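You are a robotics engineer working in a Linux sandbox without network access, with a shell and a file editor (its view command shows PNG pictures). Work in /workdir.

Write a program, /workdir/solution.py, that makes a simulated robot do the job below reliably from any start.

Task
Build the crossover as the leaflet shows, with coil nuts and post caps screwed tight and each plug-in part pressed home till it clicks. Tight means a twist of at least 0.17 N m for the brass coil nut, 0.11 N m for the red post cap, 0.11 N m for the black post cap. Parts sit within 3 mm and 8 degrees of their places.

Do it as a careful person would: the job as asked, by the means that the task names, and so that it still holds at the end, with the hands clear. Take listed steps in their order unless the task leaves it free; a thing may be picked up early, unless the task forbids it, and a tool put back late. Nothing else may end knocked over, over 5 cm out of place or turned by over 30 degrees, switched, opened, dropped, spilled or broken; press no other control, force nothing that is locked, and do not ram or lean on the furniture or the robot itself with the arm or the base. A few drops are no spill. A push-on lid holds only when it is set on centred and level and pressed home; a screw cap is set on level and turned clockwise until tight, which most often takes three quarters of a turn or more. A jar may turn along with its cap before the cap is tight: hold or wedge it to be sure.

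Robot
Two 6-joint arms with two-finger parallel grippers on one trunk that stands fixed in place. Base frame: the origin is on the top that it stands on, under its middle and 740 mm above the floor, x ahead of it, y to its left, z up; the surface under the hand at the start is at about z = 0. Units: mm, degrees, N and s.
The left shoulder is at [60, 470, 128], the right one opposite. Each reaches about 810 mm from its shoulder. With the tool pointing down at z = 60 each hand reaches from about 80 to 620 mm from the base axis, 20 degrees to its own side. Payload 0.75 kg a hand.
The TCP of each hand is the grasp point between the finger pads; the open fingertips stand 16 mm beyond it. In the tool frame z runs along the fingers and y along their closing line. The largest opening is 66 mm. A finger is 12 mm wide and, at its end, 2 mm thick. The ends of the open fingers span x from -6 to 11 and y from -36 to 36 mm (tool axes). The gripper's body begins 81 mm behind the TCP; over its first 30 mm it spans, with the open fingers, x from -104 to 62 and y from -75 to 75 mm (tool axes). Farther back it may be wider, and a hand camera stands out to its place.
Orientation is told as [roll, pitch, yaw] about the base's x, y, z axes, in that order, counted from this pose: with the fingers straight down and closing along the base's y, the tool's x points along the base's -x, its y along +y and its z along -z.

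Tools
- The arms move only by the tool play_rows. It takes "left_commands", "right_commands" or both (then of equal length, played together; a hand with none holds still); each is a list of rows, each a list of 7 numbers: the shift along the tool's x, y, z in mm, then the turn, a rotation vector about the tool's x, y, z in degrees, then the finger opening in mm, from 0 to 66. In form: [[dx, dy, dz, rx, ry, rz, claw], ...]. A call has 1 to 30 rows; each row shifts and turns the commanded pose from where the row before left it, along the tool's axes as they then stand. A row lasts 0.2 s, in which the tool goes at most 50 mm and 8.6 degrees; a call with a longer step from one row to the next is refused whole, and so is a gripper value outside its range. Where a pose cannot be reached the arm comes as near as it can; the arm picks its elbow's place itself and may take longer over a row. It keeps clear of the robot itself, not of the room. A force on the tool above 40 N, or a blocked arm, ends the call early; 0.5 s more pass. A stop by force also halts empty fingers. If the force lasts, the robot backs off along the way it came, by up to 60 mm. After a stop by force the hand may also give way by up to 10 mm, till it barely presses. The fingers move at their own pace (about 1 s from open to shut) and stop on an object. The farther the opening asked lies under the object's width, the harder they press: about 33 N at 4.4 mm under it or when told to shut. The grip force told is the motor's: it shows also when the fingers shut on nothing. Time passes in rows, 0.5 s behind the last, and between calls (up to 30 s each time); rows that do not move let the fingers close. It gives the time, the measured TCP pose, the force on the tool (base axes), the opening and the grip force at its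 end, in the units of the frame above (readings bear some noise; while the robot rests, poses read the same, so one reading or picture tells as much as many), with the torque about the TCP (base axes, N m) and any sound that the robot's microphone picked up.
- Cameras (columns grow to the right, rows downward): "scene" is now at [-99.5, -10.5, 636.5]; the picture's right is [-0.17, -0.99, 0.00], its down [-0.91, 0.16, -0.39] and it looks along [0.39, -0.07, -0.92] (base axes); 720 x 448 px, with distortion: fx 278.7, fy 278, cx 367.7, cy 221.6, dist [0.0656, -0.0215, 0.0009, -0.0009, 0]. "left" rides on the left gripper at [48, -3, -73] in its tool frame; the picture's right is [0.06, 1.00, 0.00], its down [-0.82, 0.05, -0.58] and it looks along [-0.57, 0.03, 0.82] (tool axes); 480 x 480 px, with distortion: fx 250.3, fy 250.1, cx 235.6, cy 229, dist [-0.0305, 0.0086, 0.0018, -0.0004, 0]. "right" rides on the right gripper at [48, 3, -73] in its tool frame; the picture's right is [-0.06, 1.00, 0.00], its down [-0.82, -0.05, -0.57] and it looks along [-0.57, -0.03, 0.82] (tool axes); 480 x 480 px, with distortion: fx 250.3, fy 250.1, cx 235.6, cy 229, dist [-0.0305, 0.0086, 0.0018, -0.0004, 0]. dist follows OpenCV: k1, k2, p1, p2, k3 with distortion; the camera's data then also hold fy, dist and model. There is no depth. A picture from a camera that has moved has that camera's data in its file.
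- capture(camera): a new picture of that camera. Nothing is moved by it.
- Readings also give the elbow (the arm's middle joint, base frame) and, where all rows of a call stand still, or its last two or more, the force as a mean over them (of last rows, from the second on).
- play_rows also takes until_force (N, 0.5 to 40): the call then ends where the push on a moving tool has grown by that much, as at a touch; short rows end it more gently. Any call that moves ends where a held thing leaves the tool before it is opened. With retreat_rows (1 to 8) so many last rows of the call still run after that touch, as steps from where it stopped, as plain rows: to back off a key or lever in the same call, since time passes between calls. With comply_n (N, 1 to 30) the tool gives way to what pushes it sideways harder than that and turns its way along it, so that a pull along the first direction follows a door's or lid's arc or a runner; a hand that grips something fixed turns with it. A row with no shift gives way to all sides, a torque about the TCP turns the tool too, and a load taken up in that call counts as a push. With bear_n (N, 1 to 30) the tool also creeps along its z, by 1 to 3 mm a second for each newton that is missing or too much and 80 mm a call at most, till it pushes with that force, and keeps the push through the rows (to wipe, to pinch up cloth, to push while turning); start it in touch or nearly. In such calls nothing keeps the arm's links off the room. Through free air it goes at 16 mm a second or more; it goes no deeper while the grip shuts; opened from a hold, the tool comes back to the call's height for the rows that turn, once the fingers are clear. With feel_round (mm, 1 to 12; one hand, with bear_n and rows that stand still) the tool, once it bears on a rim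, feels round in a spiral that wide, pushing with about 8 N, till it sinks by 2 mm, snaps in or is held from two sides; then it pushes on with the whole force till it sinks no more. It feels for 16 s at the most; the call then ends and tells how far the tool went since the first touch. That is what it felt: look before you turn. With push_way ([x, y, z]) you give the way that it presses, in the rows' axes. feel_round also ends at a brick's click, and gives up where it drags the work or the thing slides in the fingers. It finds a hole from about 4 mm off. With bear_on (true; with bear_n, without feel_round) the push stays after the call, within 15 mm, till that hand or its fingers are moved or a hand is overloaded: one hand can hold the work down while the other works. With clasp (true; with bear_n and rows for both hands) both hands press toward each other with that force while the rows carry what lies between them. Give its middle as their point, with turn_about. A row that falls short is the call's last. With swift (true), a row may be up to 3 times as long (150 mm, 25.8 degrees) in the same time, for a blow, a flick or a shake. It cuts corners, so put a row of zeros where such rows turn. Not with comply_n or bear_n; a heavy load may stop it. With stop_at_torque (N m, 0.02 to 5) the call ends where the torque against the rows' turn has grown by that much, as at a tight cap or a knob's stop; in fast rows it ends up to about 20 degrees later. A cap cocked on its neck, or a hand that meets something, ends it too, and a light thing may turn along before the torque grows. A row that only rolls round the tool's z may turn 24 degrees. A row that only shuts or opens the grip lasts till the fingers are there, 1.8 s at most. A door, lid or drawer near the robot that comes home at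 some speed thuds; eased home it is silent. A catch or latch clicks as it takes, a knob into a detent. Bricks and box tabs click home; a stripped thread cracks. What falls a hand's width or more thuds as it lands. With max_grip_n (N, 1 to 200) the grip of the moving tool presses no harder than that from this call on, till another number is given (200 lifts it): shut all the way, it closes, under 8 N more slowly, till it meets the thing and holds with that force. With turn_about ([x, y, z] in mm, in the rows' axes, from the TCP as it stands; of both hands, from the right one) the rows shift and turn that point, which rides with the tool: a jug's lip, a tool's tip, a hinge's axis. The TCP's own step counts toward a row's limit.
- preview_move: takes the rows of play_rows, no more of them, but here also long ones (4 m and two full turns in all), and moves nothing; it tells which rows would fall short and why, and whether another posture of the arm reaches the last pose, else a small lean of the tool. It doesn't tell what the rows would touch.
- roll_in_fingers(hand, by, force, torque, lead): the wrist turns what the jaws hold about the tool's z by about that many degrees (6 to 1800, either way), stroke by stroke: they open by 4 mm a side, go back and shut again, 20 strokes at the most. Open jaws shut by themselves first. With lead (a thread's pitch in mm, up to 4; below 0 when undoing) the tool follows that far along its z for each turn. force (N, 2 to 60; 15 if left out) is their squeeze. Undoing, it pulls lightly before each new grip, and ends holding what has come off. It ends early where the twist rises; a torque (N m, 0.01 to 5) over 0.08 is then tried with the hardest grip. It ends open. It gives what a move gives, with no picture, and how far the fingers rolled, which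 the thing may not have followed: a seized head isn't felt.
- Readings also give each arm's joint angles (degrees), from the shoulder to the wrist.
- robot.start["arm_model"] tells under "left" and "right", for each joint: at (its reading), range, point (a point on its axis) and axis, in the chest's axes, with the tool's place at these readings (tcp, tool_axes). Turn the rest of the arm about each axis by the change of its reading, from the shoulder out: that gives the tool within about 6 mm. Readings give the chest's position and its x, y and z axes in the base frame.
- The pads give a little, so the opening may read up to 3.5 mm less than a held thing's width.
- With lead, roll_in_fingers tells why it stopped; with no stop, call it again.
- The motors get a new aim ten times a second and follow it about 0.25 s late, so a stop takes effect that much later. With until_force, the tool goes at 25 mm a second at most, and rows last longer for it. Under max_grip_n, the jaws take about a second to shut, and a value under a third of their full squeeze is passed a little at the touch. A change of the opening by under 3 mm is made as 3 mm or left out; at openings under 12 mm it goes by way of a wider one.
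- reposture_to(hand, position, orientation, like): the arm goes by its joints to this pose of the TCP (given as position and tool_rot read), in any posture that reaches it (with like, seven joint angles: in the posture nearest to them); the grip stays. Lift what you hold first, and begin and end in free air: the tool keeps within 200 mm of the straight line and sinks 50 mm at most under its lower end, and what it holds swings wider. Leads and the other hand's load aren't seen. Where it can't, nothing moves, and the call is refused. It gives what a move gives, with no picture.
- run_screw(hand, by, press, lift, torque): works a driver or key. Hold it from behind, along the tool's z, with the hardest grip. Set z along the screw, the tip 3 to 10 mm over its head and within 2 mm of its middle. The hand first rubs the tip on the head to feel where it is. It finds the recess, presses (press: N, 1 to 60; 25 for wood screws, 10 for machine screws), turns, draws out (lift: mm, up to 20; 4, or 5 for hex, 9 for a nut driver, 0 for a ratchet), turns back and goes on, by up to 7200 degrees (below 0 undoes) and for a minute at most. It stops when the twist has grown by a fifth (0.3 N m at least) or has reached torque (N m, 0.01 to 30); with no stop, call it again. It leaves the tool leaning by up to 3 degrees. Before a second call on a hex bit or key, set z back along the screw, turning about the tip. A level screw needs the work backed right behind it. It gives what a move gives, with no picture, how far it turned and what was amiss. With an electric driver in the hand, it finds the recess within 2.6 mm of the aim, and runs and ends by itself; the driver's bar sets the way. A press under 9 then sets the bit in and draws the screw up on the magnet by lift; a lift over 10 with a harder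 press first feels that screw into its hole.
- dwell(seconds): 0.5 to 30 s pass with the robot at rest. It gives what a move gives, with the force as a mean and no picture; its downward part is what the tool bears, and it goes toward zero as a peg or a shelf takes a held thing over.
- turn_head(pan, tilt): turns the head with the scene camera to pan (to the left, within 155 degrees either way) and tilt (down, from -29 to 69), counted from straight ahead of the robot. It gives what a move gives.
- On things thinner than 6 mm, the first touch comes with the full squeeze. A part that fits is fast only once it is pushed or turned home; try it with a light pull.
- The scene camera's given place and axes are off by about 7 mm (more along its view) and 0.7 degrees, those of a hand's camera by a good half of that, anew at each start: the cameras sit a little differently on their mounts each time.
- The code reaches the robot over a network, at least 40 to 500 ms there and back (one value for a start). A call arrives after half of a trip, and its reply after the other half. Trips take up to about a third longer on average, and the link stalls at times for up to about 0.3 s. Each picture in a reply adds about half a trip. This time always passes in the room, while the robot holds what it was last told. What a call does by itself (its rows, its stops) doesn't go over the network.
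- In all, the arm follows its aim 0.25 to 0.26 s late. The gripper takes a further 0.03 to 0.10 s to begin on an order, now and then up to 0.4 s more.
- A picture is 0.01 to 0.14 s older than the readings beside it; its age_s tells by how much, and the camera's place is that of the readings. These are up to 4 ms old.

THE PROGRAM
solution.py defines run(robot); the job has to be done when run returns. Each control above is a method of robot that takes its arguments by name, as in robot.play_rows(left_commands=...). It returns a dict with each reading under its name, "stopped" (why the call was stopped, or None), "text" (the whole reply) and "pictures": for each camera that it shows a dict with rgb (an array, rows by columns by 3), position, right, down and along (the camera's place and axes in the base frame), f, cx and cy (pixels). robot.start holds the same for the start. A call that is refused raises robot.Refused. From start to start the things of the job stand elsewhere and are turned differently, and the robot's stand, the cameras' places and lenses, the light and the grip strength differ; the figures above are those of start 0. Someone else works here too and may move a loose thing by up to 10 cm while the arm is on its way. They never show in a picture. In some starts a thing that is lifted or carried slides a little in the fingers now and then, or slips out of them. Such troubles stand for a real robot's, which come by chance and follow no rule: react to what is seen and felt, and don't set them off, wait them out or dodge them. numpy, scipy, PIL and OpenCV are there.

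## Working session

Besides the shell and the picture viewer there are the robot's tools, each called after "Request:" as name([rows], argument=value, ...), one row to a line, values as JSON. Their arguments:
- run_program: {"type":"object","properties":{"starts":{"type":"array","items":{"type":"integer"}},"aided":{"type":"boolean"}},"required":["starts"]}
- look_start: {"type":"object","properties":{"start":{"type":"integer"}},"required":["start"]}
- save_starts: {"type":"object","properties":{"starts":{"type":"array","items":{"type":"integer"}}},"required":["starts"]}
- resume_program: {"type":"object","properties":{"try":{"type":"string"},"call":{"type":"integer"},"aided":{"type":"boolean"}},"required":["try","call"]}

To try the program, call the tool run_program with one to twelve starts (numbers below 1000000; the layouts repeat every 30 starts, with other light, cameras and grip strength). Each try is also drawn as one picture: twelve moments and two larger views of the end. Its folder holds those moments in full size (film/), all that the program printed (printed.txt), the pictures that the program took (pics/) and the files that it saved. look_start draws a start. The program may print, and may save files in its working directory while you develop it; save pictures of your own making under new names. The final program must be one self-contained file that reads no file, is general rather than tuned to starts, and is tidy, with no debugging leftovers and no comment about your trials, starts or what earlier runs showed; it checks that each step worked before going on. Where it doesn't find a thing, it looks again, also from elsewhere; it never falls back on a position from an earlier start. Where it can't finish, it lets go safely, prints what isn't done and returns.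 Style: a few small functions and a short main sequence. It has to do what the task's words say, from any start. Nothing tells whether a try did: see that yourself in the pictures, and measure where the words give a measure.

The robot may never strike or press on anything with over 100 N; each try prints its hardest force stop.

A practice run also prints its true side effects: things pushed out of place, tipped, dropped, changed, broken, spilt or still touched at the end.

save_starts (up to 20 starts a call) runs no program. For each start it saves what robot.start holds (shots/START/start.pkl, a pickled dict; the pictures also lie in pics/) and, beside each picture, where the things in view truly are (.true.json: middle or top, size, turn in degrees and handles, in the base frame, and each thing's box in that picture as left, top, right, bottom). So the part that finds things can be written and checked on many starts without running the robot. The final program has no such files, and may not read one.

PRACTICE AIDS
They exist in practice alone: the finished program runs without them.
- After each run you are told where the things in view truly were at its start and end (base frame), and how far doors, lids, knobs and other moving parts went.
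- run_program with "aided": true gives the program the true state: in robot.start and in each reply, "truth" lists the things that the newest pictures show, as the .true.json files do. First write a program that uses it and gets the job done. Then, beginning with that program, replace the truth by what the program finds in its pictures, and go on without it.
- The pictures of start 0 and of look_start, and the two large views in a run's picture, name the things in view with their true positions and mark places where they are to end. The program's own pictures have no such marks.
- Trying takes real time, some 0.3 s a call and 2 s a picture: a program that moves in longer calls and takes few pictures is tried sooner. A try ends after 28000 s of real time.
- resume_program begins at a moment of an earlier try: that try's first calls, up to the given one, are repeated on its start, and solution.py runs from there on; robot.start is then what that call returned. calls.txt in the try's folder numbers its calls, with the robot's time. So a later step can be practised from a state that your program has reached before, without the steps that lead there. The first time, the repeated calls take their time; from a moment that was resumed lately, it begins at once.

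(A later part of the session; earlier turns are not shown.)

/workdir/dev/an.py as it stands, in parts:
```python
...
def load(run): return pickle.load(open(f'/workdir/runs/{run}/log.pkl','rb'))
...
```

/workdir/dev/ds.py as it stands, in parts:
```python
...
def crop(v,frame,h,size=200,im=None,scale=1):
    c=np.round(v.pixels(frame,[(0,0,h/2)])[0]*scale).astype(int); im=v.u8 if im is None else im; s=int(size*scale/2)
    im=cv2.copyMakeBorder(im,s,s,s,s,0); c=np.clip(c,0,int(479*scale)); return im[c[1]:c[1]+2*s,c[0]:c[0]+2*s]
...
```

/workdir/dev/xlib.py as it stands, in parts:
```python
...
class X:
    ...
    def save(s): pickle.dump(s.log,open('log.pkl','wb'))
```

```bash
cd /workdir; ls runs/053_start432/pics/*.png | xargs -n1 basename | tr '\n' ' '; echo; awk '{print $1,$2,$4}' runs/053_start432/calls.txt | sed -n 215,330p | tr '\n' ';'; wc -l runs/053_start432/calls.txt; cat dev/src/40_arm.py; cat dev/src/65_fallen.py
```

```text
000_left.png 000_right.png 000_scene.png 004_left.png 006_left.png 009_left.png 011_left.png 014_left.png 016_left.png 019_left.png 023_right.png 025_right.png 028_right.png 030_right.png 033_right.png 035_right.png 040_left.png 042_left.png 045_left.png 048_left.png 054_left.png 056_left.png 074_left.png 076_left.png 078_left.png 081_left.png 086_left.png 102_right.png 107_right.png 114_right.png 119_right.png 121_right.png 141_left.png 143_left.png 145_left.png 147_left.png 152_left.png 154_left.png 164_left.png 172_left.png 175_left.png 177_left.png 179_left.png 181_left.png 183_left.png 186_left.png 188_left.png 190_left.png 192_left.png 194_left.png 197_left.png 200_right.png 202_right.png 204_right.png 207_right.png 209_right.png 211_right.png 213_right.png 215_right.png 217_right.png 220_right.png 223_left.png 225_left.png 228_left.png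 230_left.png 232_left.png 234_left.png 239_left.png 241_left.png 254_left.png 261_left.png 263_left.png 274_left.png 282_left.png 284_left.png 294_left.png 301_left.png 303_left.png 314_left.png 321_left.png 323_left.png 325_left.png 328_left.png 330_left.png 332_left.png 334_left.png 336_left.png 338_left.png 340_left.png 342_left.png 344_left.png 348_right.png 350_right.png 352_right.png 354_right.png 356_right.png 358_right.png 360_right.png 362_right.png 365_right.png 367_right.png 369_right.png 371_right.png 373_right.png 377_left.png 379_left.png 381_left.png 383_left.png 385_left.png 390_left.png 394_left.png 396_left.png 411_left.png 423_left.png 432_left.png 434_left.png 445_left.png 452_left.png 455_left.png 469_left.png 476_left.png 479_left.png 491_left.png 498_left.png 500_left.png 510_left.png 532_left.png 
215 375.8 play_rows;216 377.8 play_rows;217 377.9 capture;218 378.8 play_rows;219 379.6 play_rows;220 381.8 play_rows;221 382.6 play_rows;222 383.4 play_rows;223 388.0 play_rows;224 388.1 capture;225 391.8 play_rows;226 391.9 capture;227 394.0 play_rows;228 396.2 play_rows;229 398.0 play_rows;230 399.4 play_rows;231 400.6 play_rows;232 403.6 play_rows;233 404.4 play_rows;234 405.6 play_rows;235 409.4 play_rows;236 409.5 capture;237 410.4 play_rows;238 411.2 play_rows;239 413.4 play_rows;240 414.2 play_rows;241 415.0 play_rows;242 419.6 play_rows;243 419.7 capture;244 423.4 play_rows;245 423.5 capture;246 425.6 play_rows;247 427.8 play_rows;248 429.6 play_rows;249 430.6 play_rows;250 432.7 play_rows;251 433.5 play_rows;252 434.5 play_rows;253 437.3 play_rows;254 437.4 capture;255 438.2 play_rows;256 439.0 play_rows;257 441.2 play_rows;258 442.0 play_rows;259 442.8 play_rows;260 447.4 play_rows;261 447.5 capture;262 451.0 play_rows;263 451.1 capture;264 453.2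 play_rows;265 455.4 play_rows;266 457.2 play_rows;267 458.7 play_rows;268 459.9 play_rows;269 461.7 play_rows;270 462.5 play_rows;271 463.7 play_rows;272 466.5 play_rows;273 466.6 capture;274 467.4 play_rows;275 468.2 play_rows;276 470.4 play_rows;277 471.2 play_rows;278 472.0 play_rows;279 476.7 play_rows;280 476.8 capture;281 480.4 play_rows;282 480.4 capture;283 484.2 play_rows;284 484.3 capture;285 486.7 play_rows;286 486.8 capture;287 489.7 play_rows;288 489.8 capture;289 492.4 play_rows;290 492.5 capture;291 495.6 play_rows;292 495.7 capture;293 498.6 play_rows;294 498.6 capture;295 501.1 play_rows;296 501.2 capture;297 504.1 play_rows;298 504.1 capture;299 506.8 play_rows;300 506.9 capture;301 510.0 play_rows;302 510.0 capture;303 514.0 play_rows;304 517.9 play_rows;305 517.9 capture;306 520.4 play_rows;307 520.5 capture;308 523.5 play_rows;309 523.5 capture;310 526.3 play_rows;311 526.4 capture;312 529.5 play_rows;313 529.5 capture;314 533.4 play_rows;315 533.5 capture;316 536.0 play_rows;317 536.1 capture;318 538.9 play_rows;319 539.0 capture;320 541.7 play_rows;321 541.8 capture;322 544.8 play_rows;323 544.9 capture;324 551.1 play_rows;325 551.2 capture;326 554.7 play_rows;327 554.8 capture;328 558.2 play_rows;329 558.4 capture;330 571.2 play_rows;488 runs/053_start432/calls.txt
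# ---------------------------------------------------------------- one arm with its camera

JOINTS = [0, 1, 3, 4, 5, 6]
STIFFNESS = 3.5
FINGER = np.array([(14.11, 13.9, -12), (8.67, .38, 16.55), (-1.08, -.15, 15.16), (-17.85, 4.61, -30)])


def finger_corners(gap):
    return [(FINGER + (0, gap / 2, 0)) * (1, side, 1) for side in (1, -1)]


def finger_outline(gap):
    lines = []
    for side, corners in zip((1, -1), finger_corners(gap)):
        for a, b, outward in zip(corners, corners[1:], [(1, 0, 0), (0, -side, 0), (0, -side, 0)]):
            lines.append(segment(a, b, outward, DARK, trim=2.5))
    return np.vstack(lines)


class Arm:
    """Moves and looks in true coordinates, once it has been calibrated on the board.

    held is the gripped part's pose in the hand; origin is where the hand can put it back, as long as it is loose."""

    def __init__(self, robot, side):
        self.robot, self.side, self.reading = robot, side, robot.start
        self.sign = 1 if side == "left" else -1
        self.model = robot.start["arm_model"][side]
        self.chest = from_axes(robot.start["chest position"], robot.start["chest axes"])
        self.shoulder = apply(self.chest, self.model["point"][1])
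        self.aim = self.read_pose()
        self.opening = 66.0
        self.read_mount = inv(self.aim) @ View(robot.start["pictures"][side]).read
        self.held = self.origin = None
        self.clicked = False
        self.forget()

    def forget(self):
        self.mount, self.base = self.read_mount, np.eye(4)
        self.offsets, self.bias = np.zeros(6), np.zeros(6)

    def get(self, name):
        return self.reading[f"{self.side}_{name}"]

    def joints(self):
        return np.array(self.get("joint angles"))[JOINTS]

    def read_pose(self):
        turn = Rotation.from_euler("xyz", self.get("tool_rot"), degrees=True).as_rotvec(degrees=True)
        return pose(self.get("position"), turn) @ FINGERS_DOWN

    def forward(self, joints):
        frame = self.chest
        for joint, angle in zip(JOINTS, joints):
            point = np.array(self.model["point"][joint])
            turn = pose(turn=unit(np.array(self.model["axis"][joint])) * (angle - self.model["at"][joint]))
            frame = frame @ pose(point - apply(turn, point)) @ turn
        return frame @ from_axes(self.model["tcp"], self.model["tool_axes"])

    def inverse(self, target):
        joints = self.joints()
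        for _ in range(40):
            here = inv(self.forward(joints))
            error = untwist(here @ target)
            if norm(error) < .02:
                return joints
            slopes = np.stack([untwist(here @ self.forward(joints + .01 * e)) / .01 for e in np.eye(6)], 1)
            change = np.linalg.lstsq(slopes, error, rcond=None)[0]
            joints = joints + change / max(1, abs(change).max() / 15)
            joints[2] = max(joints[2], 2)
        raise Trouble(f"the {self.side} hand cannot reach {np.round(target[:3, 3])}")

    def correction(self, joints):
        """What turns a read pose into the true one."""
        return self.base @ self.forward(joints + self.offsets) @ inv(self.forward(joints))

    def pose(self):
        return self.correction(self.joints()) @ self.read_pose()

    def look(self):
        view = View(self.robot.capture(camera=self.side)["pictures"][self.side])
        view.joints, view.gap = self.joints(), self.get("finger_gap")
        view.read_tool, view.tool = self.read_pose(), self.pose()
        view.pose = view.tool @ self.mount
        view.hide([view.pixels(view.tool, corners) for corners in finger_corners(view.gap)])
        return view

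    def rows_to(self, aim, step=35.0):
        """Rows along the straight line from the present aim to a new one."""
        shift, turn = aim[:3, 3] - self.aim[:3, 3], untwist(inv(self.aim) @ aim)[3:]
        count = int(max(1, np.ceil(norm(shift) / step), np.ceil(norm(turn) / 8)))
        rows = []
        for _ in range(count):
            six = np.r_[shift @ self.aim[:3, :3], turn] / count
            rows.append([*map(float, six), float(self.opening)])
            self.aim = self.aim @ twist(six)
        return rows

    def still(self, count):
        return [[0.0] * 6 + [float(self.opening)]] * count

    def play(self, rows, **options):
        """Tells whether the torque asked for was met. Any other stop is a trouble."""
        for first in range(0, len(rows), 30):
            self.reading = self.robot.play_rows(**{f"{self.side}_commands": rows[first:first + 30]}, **options)
            heard = str(self.reading.get("heard"))
            self.clicked = "pop" not in heard and (self.clicked or "snap" in heard or "click" in heard)
            stop = self.reading["stopped"] or next((key for key in self.reading if "out of reach" in key), None)
            if stop:
                self.catch_up()
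                if "torque grew" in stop:
                    return True
                raise Trouble(stop)
        return False

    def catch_up(self):
        """Takes the hand to be commanded to where it is."""
        self.aim, self.bias = self.read_pose(), np.zeros(6)

    def solve(self, target):
        return self.inverse(inv(self.base) @ target) - self.offsets

    def friction(self, target):
        """By how many degrees each joint trails its command there."""
        return np.array([.09, .5 + norm((target[:3, 3] - self.shoulder)[:2]) / 900, .36, .03, .03, .08])

    def go(self, *targets, step=35.0):
        """The command runs ahead by each joint's friction, and is taken back at the end so that nothing creeps on."""
        joints, way, rows = self.inverse(self.read_pose()), np.zeros(6), []
        for target in targets:
            goal = self.solve(target)
            way = np.clip(way + (goal - joints) / .1, -1, 1)
            ahead = self.bias + way * self.friction(target)
            if abs(goal - joints).max() > .5:
                rows += self.rows_to(self.forward(joints + ahead))
            rows += self.rows_to(self.forward(goal + ahead), step)
            joints = goal
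        self.play(rows + self.still(2) + self.rows_to(self.forward(joints + self.bias)))

    def swing(self, target):
        """Goes there by the joints, so that the wrist rolls the way that it has room for."""
        joints, goal = self.inverse(self.read_pose()), self.solve(target)
        goal[5] = (goal[5] + 180) % 360 - 180
        steps = np.linspace(joints, goal, int(abs(goal - joints).max() / 6) + 2)[1:]
        self.play([row for step in steps for row in self.rows_to(self.forward(step + self.bias))] + self.still(2))
        self.catch_up()

    def press(self, goal, force, step=2.0):
        """Aims past goal by as much as each joint yields to the force, so that the push is straight down."""
        joints = self.solve(goal)
        levers = np.array([self.forward(joints + .01 * e)[2, 3] for e in np.eye(6)]) - self.forward(joints)[2, 3]
        ahead = self.friction(goal) * np.clip((joints - self.solve(raised(goal, 5))) / .1, -1, 1)
        yielding = -force * np.degrees(levers / .01) / 1000 / STIFFNESS
        self.play(self.rows_to(self.forward(joints + self.bias + ahead + yielding), step) + self.still(2))

    def relax(self):
        self.play(self.rows_to(self.forward(self.inverse(self.read_pose()) + self.bias), 8))

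    def roll(self, angle, rate, advance=0.0, **options):
        """Turns the wrist alone, clockwise as seen from behind the hand."""
        count = int(max(1, np.ceil(abs(angle) / rate)))
        self.aim = self.aim @ pose((0, 0, advance), (0, 0, angle))
        return self.play([[0, 0, advance / count, 0, 0, angle / count, float(self.opening)]] * count + self.still(2),
                         **options)

    def wound(self):
        """How far the wrist stands clockwise of its middle."""
        return -self.sign * self.joints()[5]

    def grip(self, opening):
        self.opening = opening
        self.play(self.still(1))

    def settle(self, goal, within, tries=10):
        """Goes on correcting till the readings say that the hand is at the goal, or just clear of what it touches."""
        held_back, bias = 0, self.bias
        for _ in range(tries):
            error = self.pose()[:3, 3] - goal[:3, 3]
            short, push = -error @ goal[:3, 2], -np.dot(self.get("contact_force"), goal[:3, 2])
            if short > .5 and push > 6.5:
                goal, held_back, self.bias = goal @ pose((0, 0, -short - 1)), held_back + short, bias
                if held_back > 4:
                    raise Trouble(f"something is in the way of the {self.side} hand")
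            elif (abs(error) < within).all():
                return
            else:
                self.bias = self.bias + .6 * (self.solve(goal) - self.inverse(self.read_pose()))
            self.go(goal)


def find_mount(arm, view):
    """Where the camera truly sits on the gripper, from the outline of the open fingers."""
    outline, view.open[4:-4, 4:-4] = finger_outline(view.gap), 1
    fits = [fit_outline([view], lambda *_: outline, view.pose @ inv(arm.read_mount) @ pose(shift),
                        (4, 4, 4, .1, .1, .1), (8, 5, 3, 2, 1.2, .8, .6), arm.read_mount)
            for shift in product(range(-10, 11, 5), repeat=3)]
    best = max(fits, key=lambda fit: fit.whole)
    return untwist(inv(arm.read_mount) @ inv(best.frame) @ view.pose), best.share


def calibrate(arm, board, sightings):
    """Fits the joints' offsets, the arm's stand and the camera's tilt to pictures of the board."""
    mounts = [find_mount(arm, view) for view, _ in sightings]
    clear = [six for six, share in mounts if share > .92 * max(share for _, share in mounts)]
    by_fingers = arm.read_mount @ twist(np.median(clear, 0))
    tips = pose((4, 0, 16))
    spread = np.array([.1, .4, .4, 6, 3, 6] + [20, 20, 8, .2, .2, 6] + [.4] * 3)

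    def misfit(scaled):
        values = scaled * spread
        arm.offsets, arm.base = values[:6], pose(arm.shoulder) @ twist(values[6:12]) @ pose(-arm.shoulder)
        arm.mount = tips @ pose(turn=values[12:]) @ inv(tips) @ by_fingers
        errors = [untwist(inv(arm.correction(view.joints) @ view.read_tool) @ board @ camera @ inv(arm.mount))
                  for view, camera in sightings]
        return np.r_[np.ravel(np.divide(errors, [.5, .5, .5, .2, .2, .2])), scaled]

    solution = least_squares(misfit, np.zeros(15), method="lm", max_nfev=120)
    return np.sqrt(np.mean(np.square(misfit(solution.x))))


# ---------------------------------------------------------------- parts that have fallen

HEIGHTS = np.arange(8.0, 64, 6)
LIKELY, SURE = .5, .61
BULK = [(x, y, -81) for x in (-104, 62) for y in (-75, 75)]
TIPS = pose((-3.8, 0, -12))
MEETING = (340, 0, 190)


def examine(bench, arm, part, place):
    """Looks at the place from three sides. Gives how well the part fits there, and its frame."""
    park(bench.other(arm))
    away = place - arm.shoulder
    targets = [eased(arm, downward((*place[:2], CLEAR + 20), yaw) @ pose((55, 0, 0)))
               for yaw in np.degrees(np.arctan2(away[1], away[0])) + (-60, 0, 60, -30, 30)]
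    views = []
    for target in [target for target in targets if strain(arm, target) == 0][:3]:
        travel(arm, target)
        views.append(arm.look())
    places = blobs(views, part, place, 16, HEIGHTS) if len(views) > 1 else []
    return fit_fallen(views, part, places[0]) if len(places) else (0.0, None)


def hunt(bench, part, least):
    """Like search, but for a part that may lie anyhow; None if nothing has this merit.

    It keeps off the leaflet, which stands behind the board."""
    views, middle = [view for _, view in look_outs(bench, bench.left)], bench.board[:2, 3]
    mounted = [bench.place(other, 0)[:2, 3] for other in PARTS[:PARTS.index(part)] if other.spot != part.spot]
    places = [place for place in blobs(views, part, middle, 390, HEIGHTS[::2])
              if 90 < place[0] < middle[0] + 115 and all(norm(place[:2] - taken) > 14 for taken in mounted)]
    found = None
    for place in places[:10]:
        arm = min(bench.left, bench.right, key=lambda each: norm(place - each.shoulder))
        score, frame = examine(bench, arm, part, place)
        if score > least:
            found, least = (arm, frame), score
        if score > SURE:
            break
    return found


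def twins(part, frame):
    """The frames in which the part looks just the same."""
    return [frame @ pose(turn=(0, 0, spin)) for spin in range(0, 360, 180 if part.kind == "plug" else 10)]


def headroom(target):
    """How high the gripper's body stands."""
    return apply(target, BULK)[:, 2].min()


def twistedness(arm, target):
    return unit(target[:3, 3] - arm.shoulder) @ target[:3, 0]


def feasible(arm, target):
    return strain(arm, target) < 3 and headroom(target) > 45 and np.cos(np.radians(arm.solve(target)[5])) > -.95


def side_holds(part):
    """Two families of holds that leave room for the other hand to take the part from the top."""
    def family(place, turns, yaw):
        return [pose(place, turn) @ downward((0, 0, 0), yaw + flip) @ TIPS for turn in turns for flip in (0, 180)]

    middle = PLUG_BASE[:, 2].mean() if part.kind == "plug" else part.height / 2
    across = family((0, 0, middle), [(turn, 0, 0) for turn in range(90, 181, 15)], 90)
    if part.kind == "plug":
        return [across, family((14.5, 0, middle), [(0, turn, 0) for turn in range(90, 136, 15)], 0)]
    return [across, family((0, 0, middle), [(0, 90, 0)], 90)]


def span(part, frame, hand):
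    """Where the part begins and ends along the jaws' line."""
    along = apply(inv(hand) @ frame, hull_of(part))[:, 1]
    return np.array([along.min(), along.max()])


def pinches(arm, part, frame):
    """Upright poses of the hand on a lying part, from all sides; the narrowest first."""
    level = min(frame[:3, :2].T, key=lambda axis: abs(axis[2]))
    hands = [eased(arm, downward(apply(frame, (0, 0, part.height / 2)), yaw))
             for yaw in np.degrees(np.arctan2(level[1], level[0])) + np.arange(0, 360, 45)]
    hands = [hand @ pose((0, span(part, frame, hand).mean(), 0)) @ TIPS for hand in hands if twistedness(arm, hand) < 0]
    return sorted(hands, key=lambda hand: np.ptp(span(part, frame, hand)))


def pick_fallen(arm, part, frame, goal):
    """Picks up a lying part with the hand at goal. Tells whether the fingers had room."""
    start = goal @ pose((0, 0, -60))
    arm.opening = min(66, np.ptp(span(part, frame, goal)) + 10)
    arm.swing(above(arm, start, CLEAR + 30))
    room = creep(arm, start, goal) < 4
    if room:
        arm.grip(0)
        arm.origin, arm.held = arm.pose(), inv(arm.pose()) @ frame
    arm.relax()
    arm.go(raised(arm.pose(), 18), step=5)
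    arm.go(above(arm, arm.pose(), CLEAR + 80))
    if room and not holds(arm):
        raise Trouble(f"the {part.name} is not in the fingers")
    return room


def lay_aside(bench, arm, part):
    """Lays the part down in the open; a plug-in in the emptied left tray, or on the last spot to be filled."""
    place = rest_place(bench, part)[:3, 3]
    if part.kind == "plug":
        place = apply(bench.board, (-262, 0, TRAY_FLOOR - BOARD_TOP) if arm is bench.left else spot(PARTS[-1].spot))
    goal = eased(arm, downward(place + (0, 0, 20), -90 * arm.sign))
    arm.swing(above(arm, goal, CLEAR + 50))
    creep(arm, raised(goal, 28), raised(goal, -12))
    back_away(arm, 66)


def recover(bench, arm, part, frame, attempt):
    """Gets a lying part into the other hand, held from the top. Out of a tight spot it is only laid aside."""
    for family in side_holds(part)[::-1 if attempt % 2 else 1]:
        ways = sorted(((twin, twin @ hold) for twin in twins(part, frame) for hold in family),
                      key=lambda way: 8 * twistedness(arm, way[1]) - headroom(way[1]))
        way = next((way for way in ways if feasible(arm, way[1])), None)
        if way and pick_fallen(arm, part, *way):
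            return hand_over(bench, arm, part)
    if any(feasible(arm, hand) and pick_fallen(arm, part, frame, hand) for hand in pinches(arm, part, frame)):
        lay_aside(bench, arm, part)
    raise Trouble(f"there was no room to take the {part.name} where it lay")


def back_away(arm, opening):
    arm.relax()
    arm.grip(opening)
    arm.origin = None
    arm.go(arm.pose() @ pose((0, 0, -80)), step=12)
    arm.swing(parking(arm))


def hand_over(bench, giver, part):
    """Turns a part that is held from the side or from below toward the other hand, which takes it from the top."""
    taker, lean = bench.other(giver), np.degrees(np.arccos(np.clip(-giver.held[2, 2], -1, 1))) / 2
    offers = [pose(MEETING, (-giver.sign * lean, 0, 0)) @ downward((0, 0, 0), -giver.sign * yaw)
              for yaw in (90, 0, 180, -90)]
    giver.swing(max(offers, key=lambda offer: round((offer @ giver.held)[2, 2], 1)))
    frame = giver.pose() @ giver.held
    hold = choose_hold(bench, taker, part, rest_place(bench, part))
    frame = max(frame, frame @ pose(turn=(0, 0, 180)), key=lambda twin: (twin @ hold)[:3, 0] @ (-1, taker.sign, -1))
    taker.opening = gape(part)
    taker.swing(frame @ raised(hold, 65))
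    try:
        close_in(taker, part, frame, hold, (3, 3, 3, 2, 2, 3) if part.kind == "plug" else None)
    except Trouble:
        back_away(taker, gape(part))
        raise
    taker.origin = rest_place(bench, part) @ inv(taker.held)
    back_away(giver, min(66, giver.get("finger_gap") + 16))
    taker.swing(downward((MEETING[0] - 60, taker.sign * 120, 160), -taker.sign * 60))
    check_grip(taker, part)
    return taker


def turn_over(bench, arm, part):
    """Lifts the gripped part off its stud and stands it on the board the other way up."""
    arm.held = inv(downward((0, 0, part.grasp + 1), 90)) @ pose((0, 0, part.height), (180, 0, 0))
    arm.origin = rest_place(bench, part) @ downward((0, 0, part.grasp))
    arm.go(raised(arm.pose(), 18), step=5)
    arm.go(above(arm, arm.pose(), CLEAR + 80))
    stand_aside(bench, hand_over(bench, arm, part), part)
```

View /workdir/runs/053_start432/film.png

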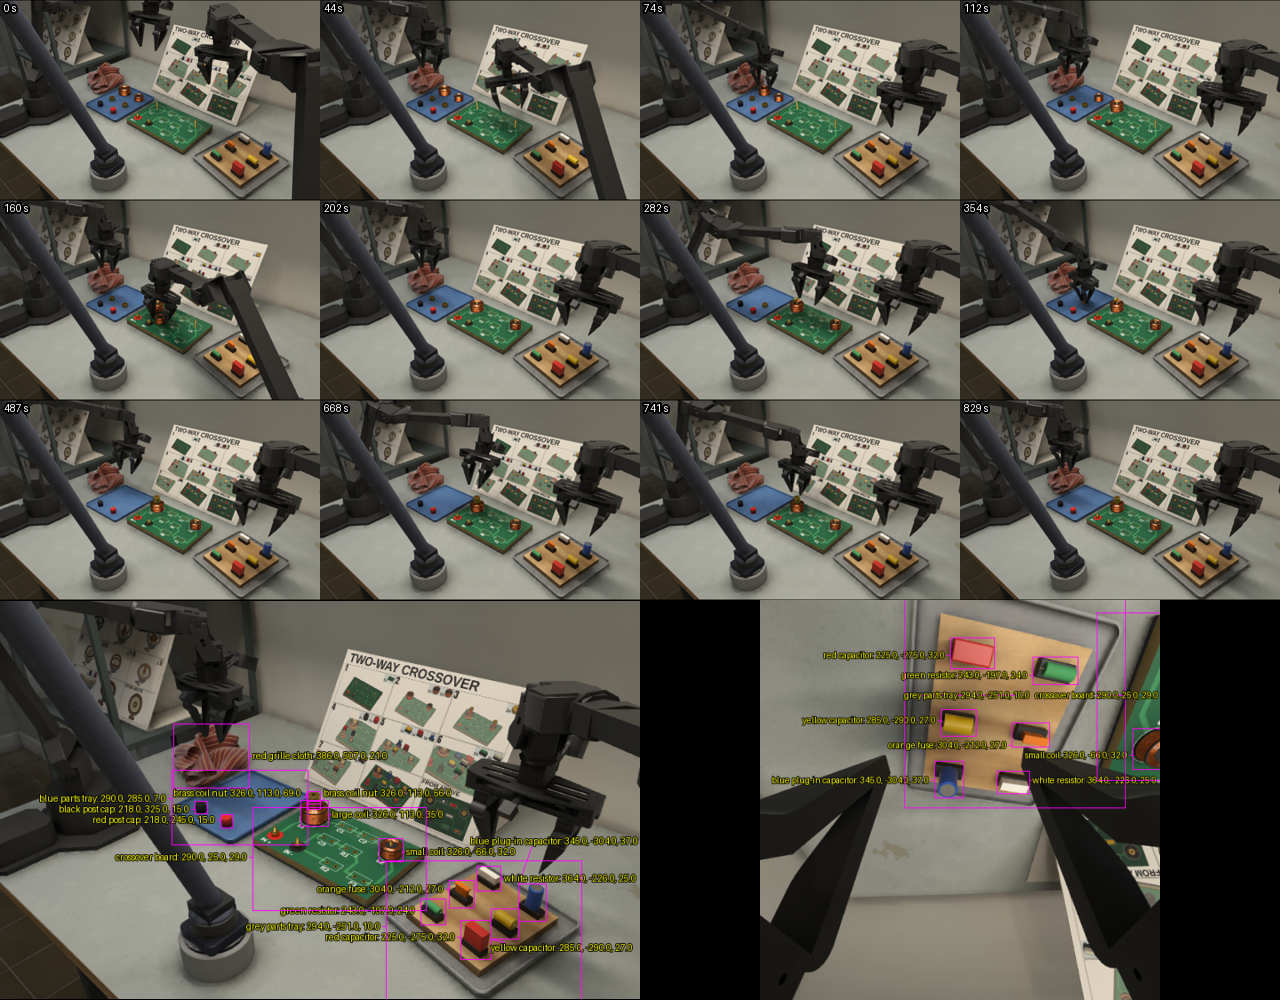

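```bash
cd /workdir; python3 - <<'E'
from PIL import Image, ImageDraw
names=['152','154','164','172','175','241','254','261']
W=Image.new('RGB',(4*480,2*480))
for i,n in enumerate(names):
    im=Image.open(f'runs/053_start432/pics/{n}_left.png').convert('RGB')
    ImageDraw.Draw(im).text((5,5),n,fill=(255,255,0))
    W.paste(im,((i%4)*480,(i//4)*480))
W.save('/tmp/m432.png')
E
ls dev
```

```text
an.py
b1.py
b2.pkl
b2.py
b3.py
b4.py
b5.py
b6.py
b7.py
b8.pkl
b8.py
build.sh
c1.py
cache.py
chain_027_start15.pkl
chain_027_start4.pkl
chain_027_start8.pkl
chain_027_start9.pkl
chain_028_start33.pkl
chain_028_start35.pkl
chain_028_start38.pkl
chain_028_start4.pkl
chain_028_start45.pkl
chain_028_start52.pkl
data_025_start3.pkl
data_026_start12.pkl
data_026_start19.pkl
data_026_start22.pkl
data_026_start4.pkl
data_026_start5.pkl
data_026_start8.pkl
ds.py
e2.py
e3.py
e4.py
e5.py
e6.py
f1.py
f2.py
f3.pkl
f3.py
final_v8.py
final_v9.py
j1.py
j2.py
k1.py
k10.pkl
k10.py
k11.py
k12.py
k2.py
k3.py
k4.py
k5.pkl
k5.py
k6.py
k7.py
k8.py
k9.py
layouts.pkl
lint.py
logwrap.py
m1.py
m2.py
m3.py
m4.py
m5.py
m6.py
m7.py
m8.py
m9.py
mont.py
n1.py
n2.py
n3.py
n4.py
n5.py
n6.py
n7.py
n8.py
n9.py
o1.py
o1.txt
o2.py
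o2.txt
o3.py
o4.py
o5.py
o5a.pkl
o5b.pkl
o6.py
old
p1.py
q1.py
r1.py
r2.py
s1.py
s2.py
s3.py
s4.py
s5.py
s6.py
show.sh
sol.py
src
src_v1
src_v2
src_v3
src_v4
src_v5
src_v6
src_v7
src_v8
src_v9
t1.py
t2.py
t3.py
v1.py
xcheck.py
xcommon.py
xdrop.py
xkeep.py
xlib.py
xmix.py
xnone.py
xprev.py
xrec.py
xshort.py
```

View /tmp/m432.png

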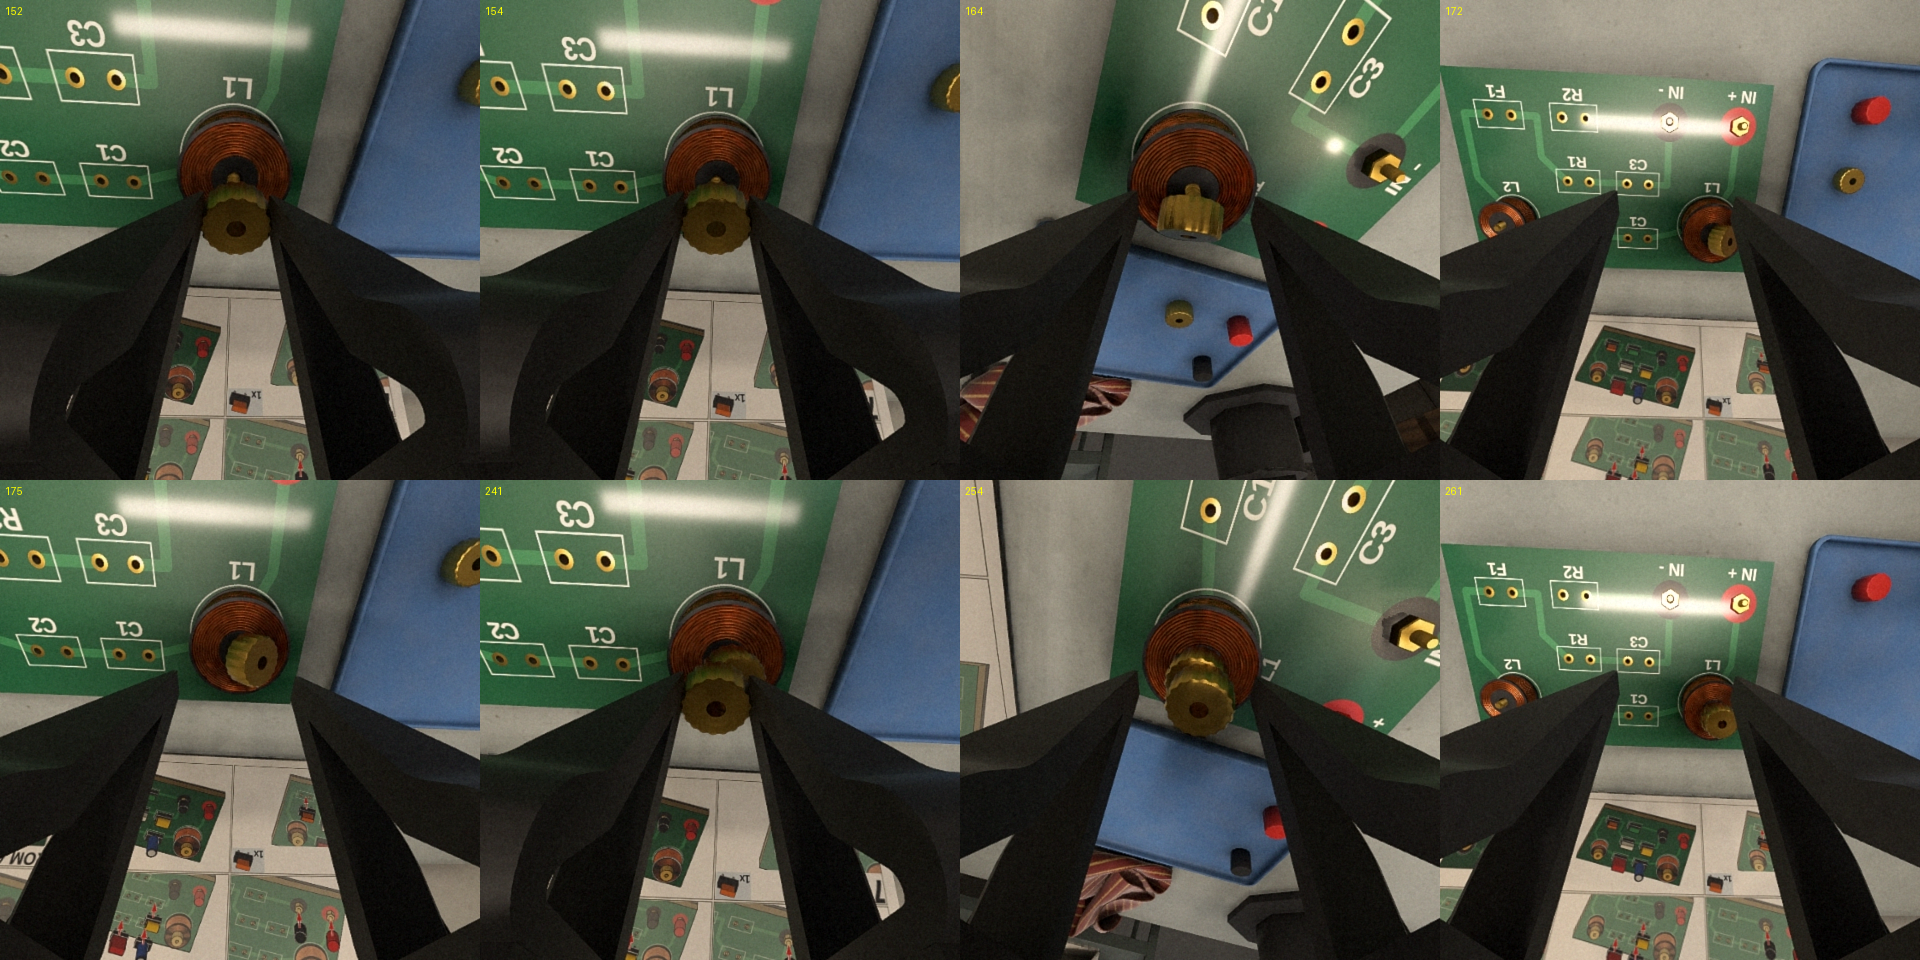

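```bash
cd /workdir; python3 - <<'E'
from PIL import Image, ImageDraw
items=[('147',(235,210)),('152',(235,200)),('154',(235,200)),('164',(235,190)),('175',(245,170)),('188',None),('239',(235,200)),('241',(235,200)),('254',(240,200)),('263',(245,170)),('274',(240,200)),('532',None)]
W=Image.new('RGB',(4*480,3*480))
for i,(n,c) in enumerate(items):
    im=Image.open(f'runs/053_start432/pics/{n}_left.png').convert('RGB')
    if c: im=im.crop((c[0]-80,c[1]-80,c[0]+80,c[1]+80)).resize((480,480),Image.LANCZOS)
    im=im.point(lambda v:min(255,int(255*(v/255)**.7)))
    ImageDraw.Draw(im).text((5,5),n,fill=(255,255,0))
    W.paste(im,((i%4)*480,(i//4)*480))
W.save('/tmp/m432.png')
E
sed -n 112,146p runs/053_start432/calls.txt; for n in 141 143 145 147 152 154 164 172 175 241 254; do python3 -c "
import json;j=json.load(open('runs/053_start432/pics/${n}_left.json'));print($n,j['position'],j['along'])"; done
```

```text
112 198.6 s play_rows
113 202.4 s play_rows
114 204.9 s play_rows
115 205.1 s capture
116 208.1 s play_rows
117 208.1 s capture
118 210.4 s play_rows
119 210.6 s capture
120 212.5 s play_rows
121 212.6 s capture
122 213.9 s play_rows
123 216.1 s play_rows
124 219.9 s play_rows
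125 220.0 s capture
126 221.7 s play_rows
127 221.8 s capture
128 223.3 s play_rows
129 224.8 s play_rows
130 226.2 s play_rows
131 229.4 s play_rows
132 232.4 s play_rows
133 233.2 s play_rows
134 234.2 s play_rows
135 238.0 s play_rows
136 238.1 s capture
137 239.0 s play_rows
138 239.8 s play_rows
139 242.0 s play_rows
140 242.8 s play_rows
141 243.6 s play_rows
142 248.2 s play_rows
143 248.3 s capture
144 251.9 s play_rows
145 252.0 s capture
146 255.7 s play_rows
141 [240.4, 294.5, 216.5] [0.4286, 0.0068, -0.9035]
143 [228.6, 324.5, 150.4] [0.5836, -0.0029, -0.812]
145 [229.5, 325.4, 108.9] [0.5838, 0.0031, -0.8118]
147 [229.7, 324.9, 94.0] [0.5817, 0.0007, -0.8134]
152 [278.9, 111.8, 162.8] [0.5834, 0.0104, -0.8121]
154 [279.5, 111.6, 168.8] [0.5554, -0.0017, -0.8316]
164 [345.1, 69.6, 147.8] [-0.2371, 0.5436, -0.8052]
172 [252.6, 75.0, 248.3] [0.3553, 0.0016, -0.9348]
175 [276.4, 110.0, 180.1] [0.5819, 0.0015, -0.8132]
241 [278.0, 110.5, 158.2] [0.5933, -0.0169, -0.8048]
254 [323.1, 67.3, 157.4] [-0.0115, 0.5579, -0.8298]
```

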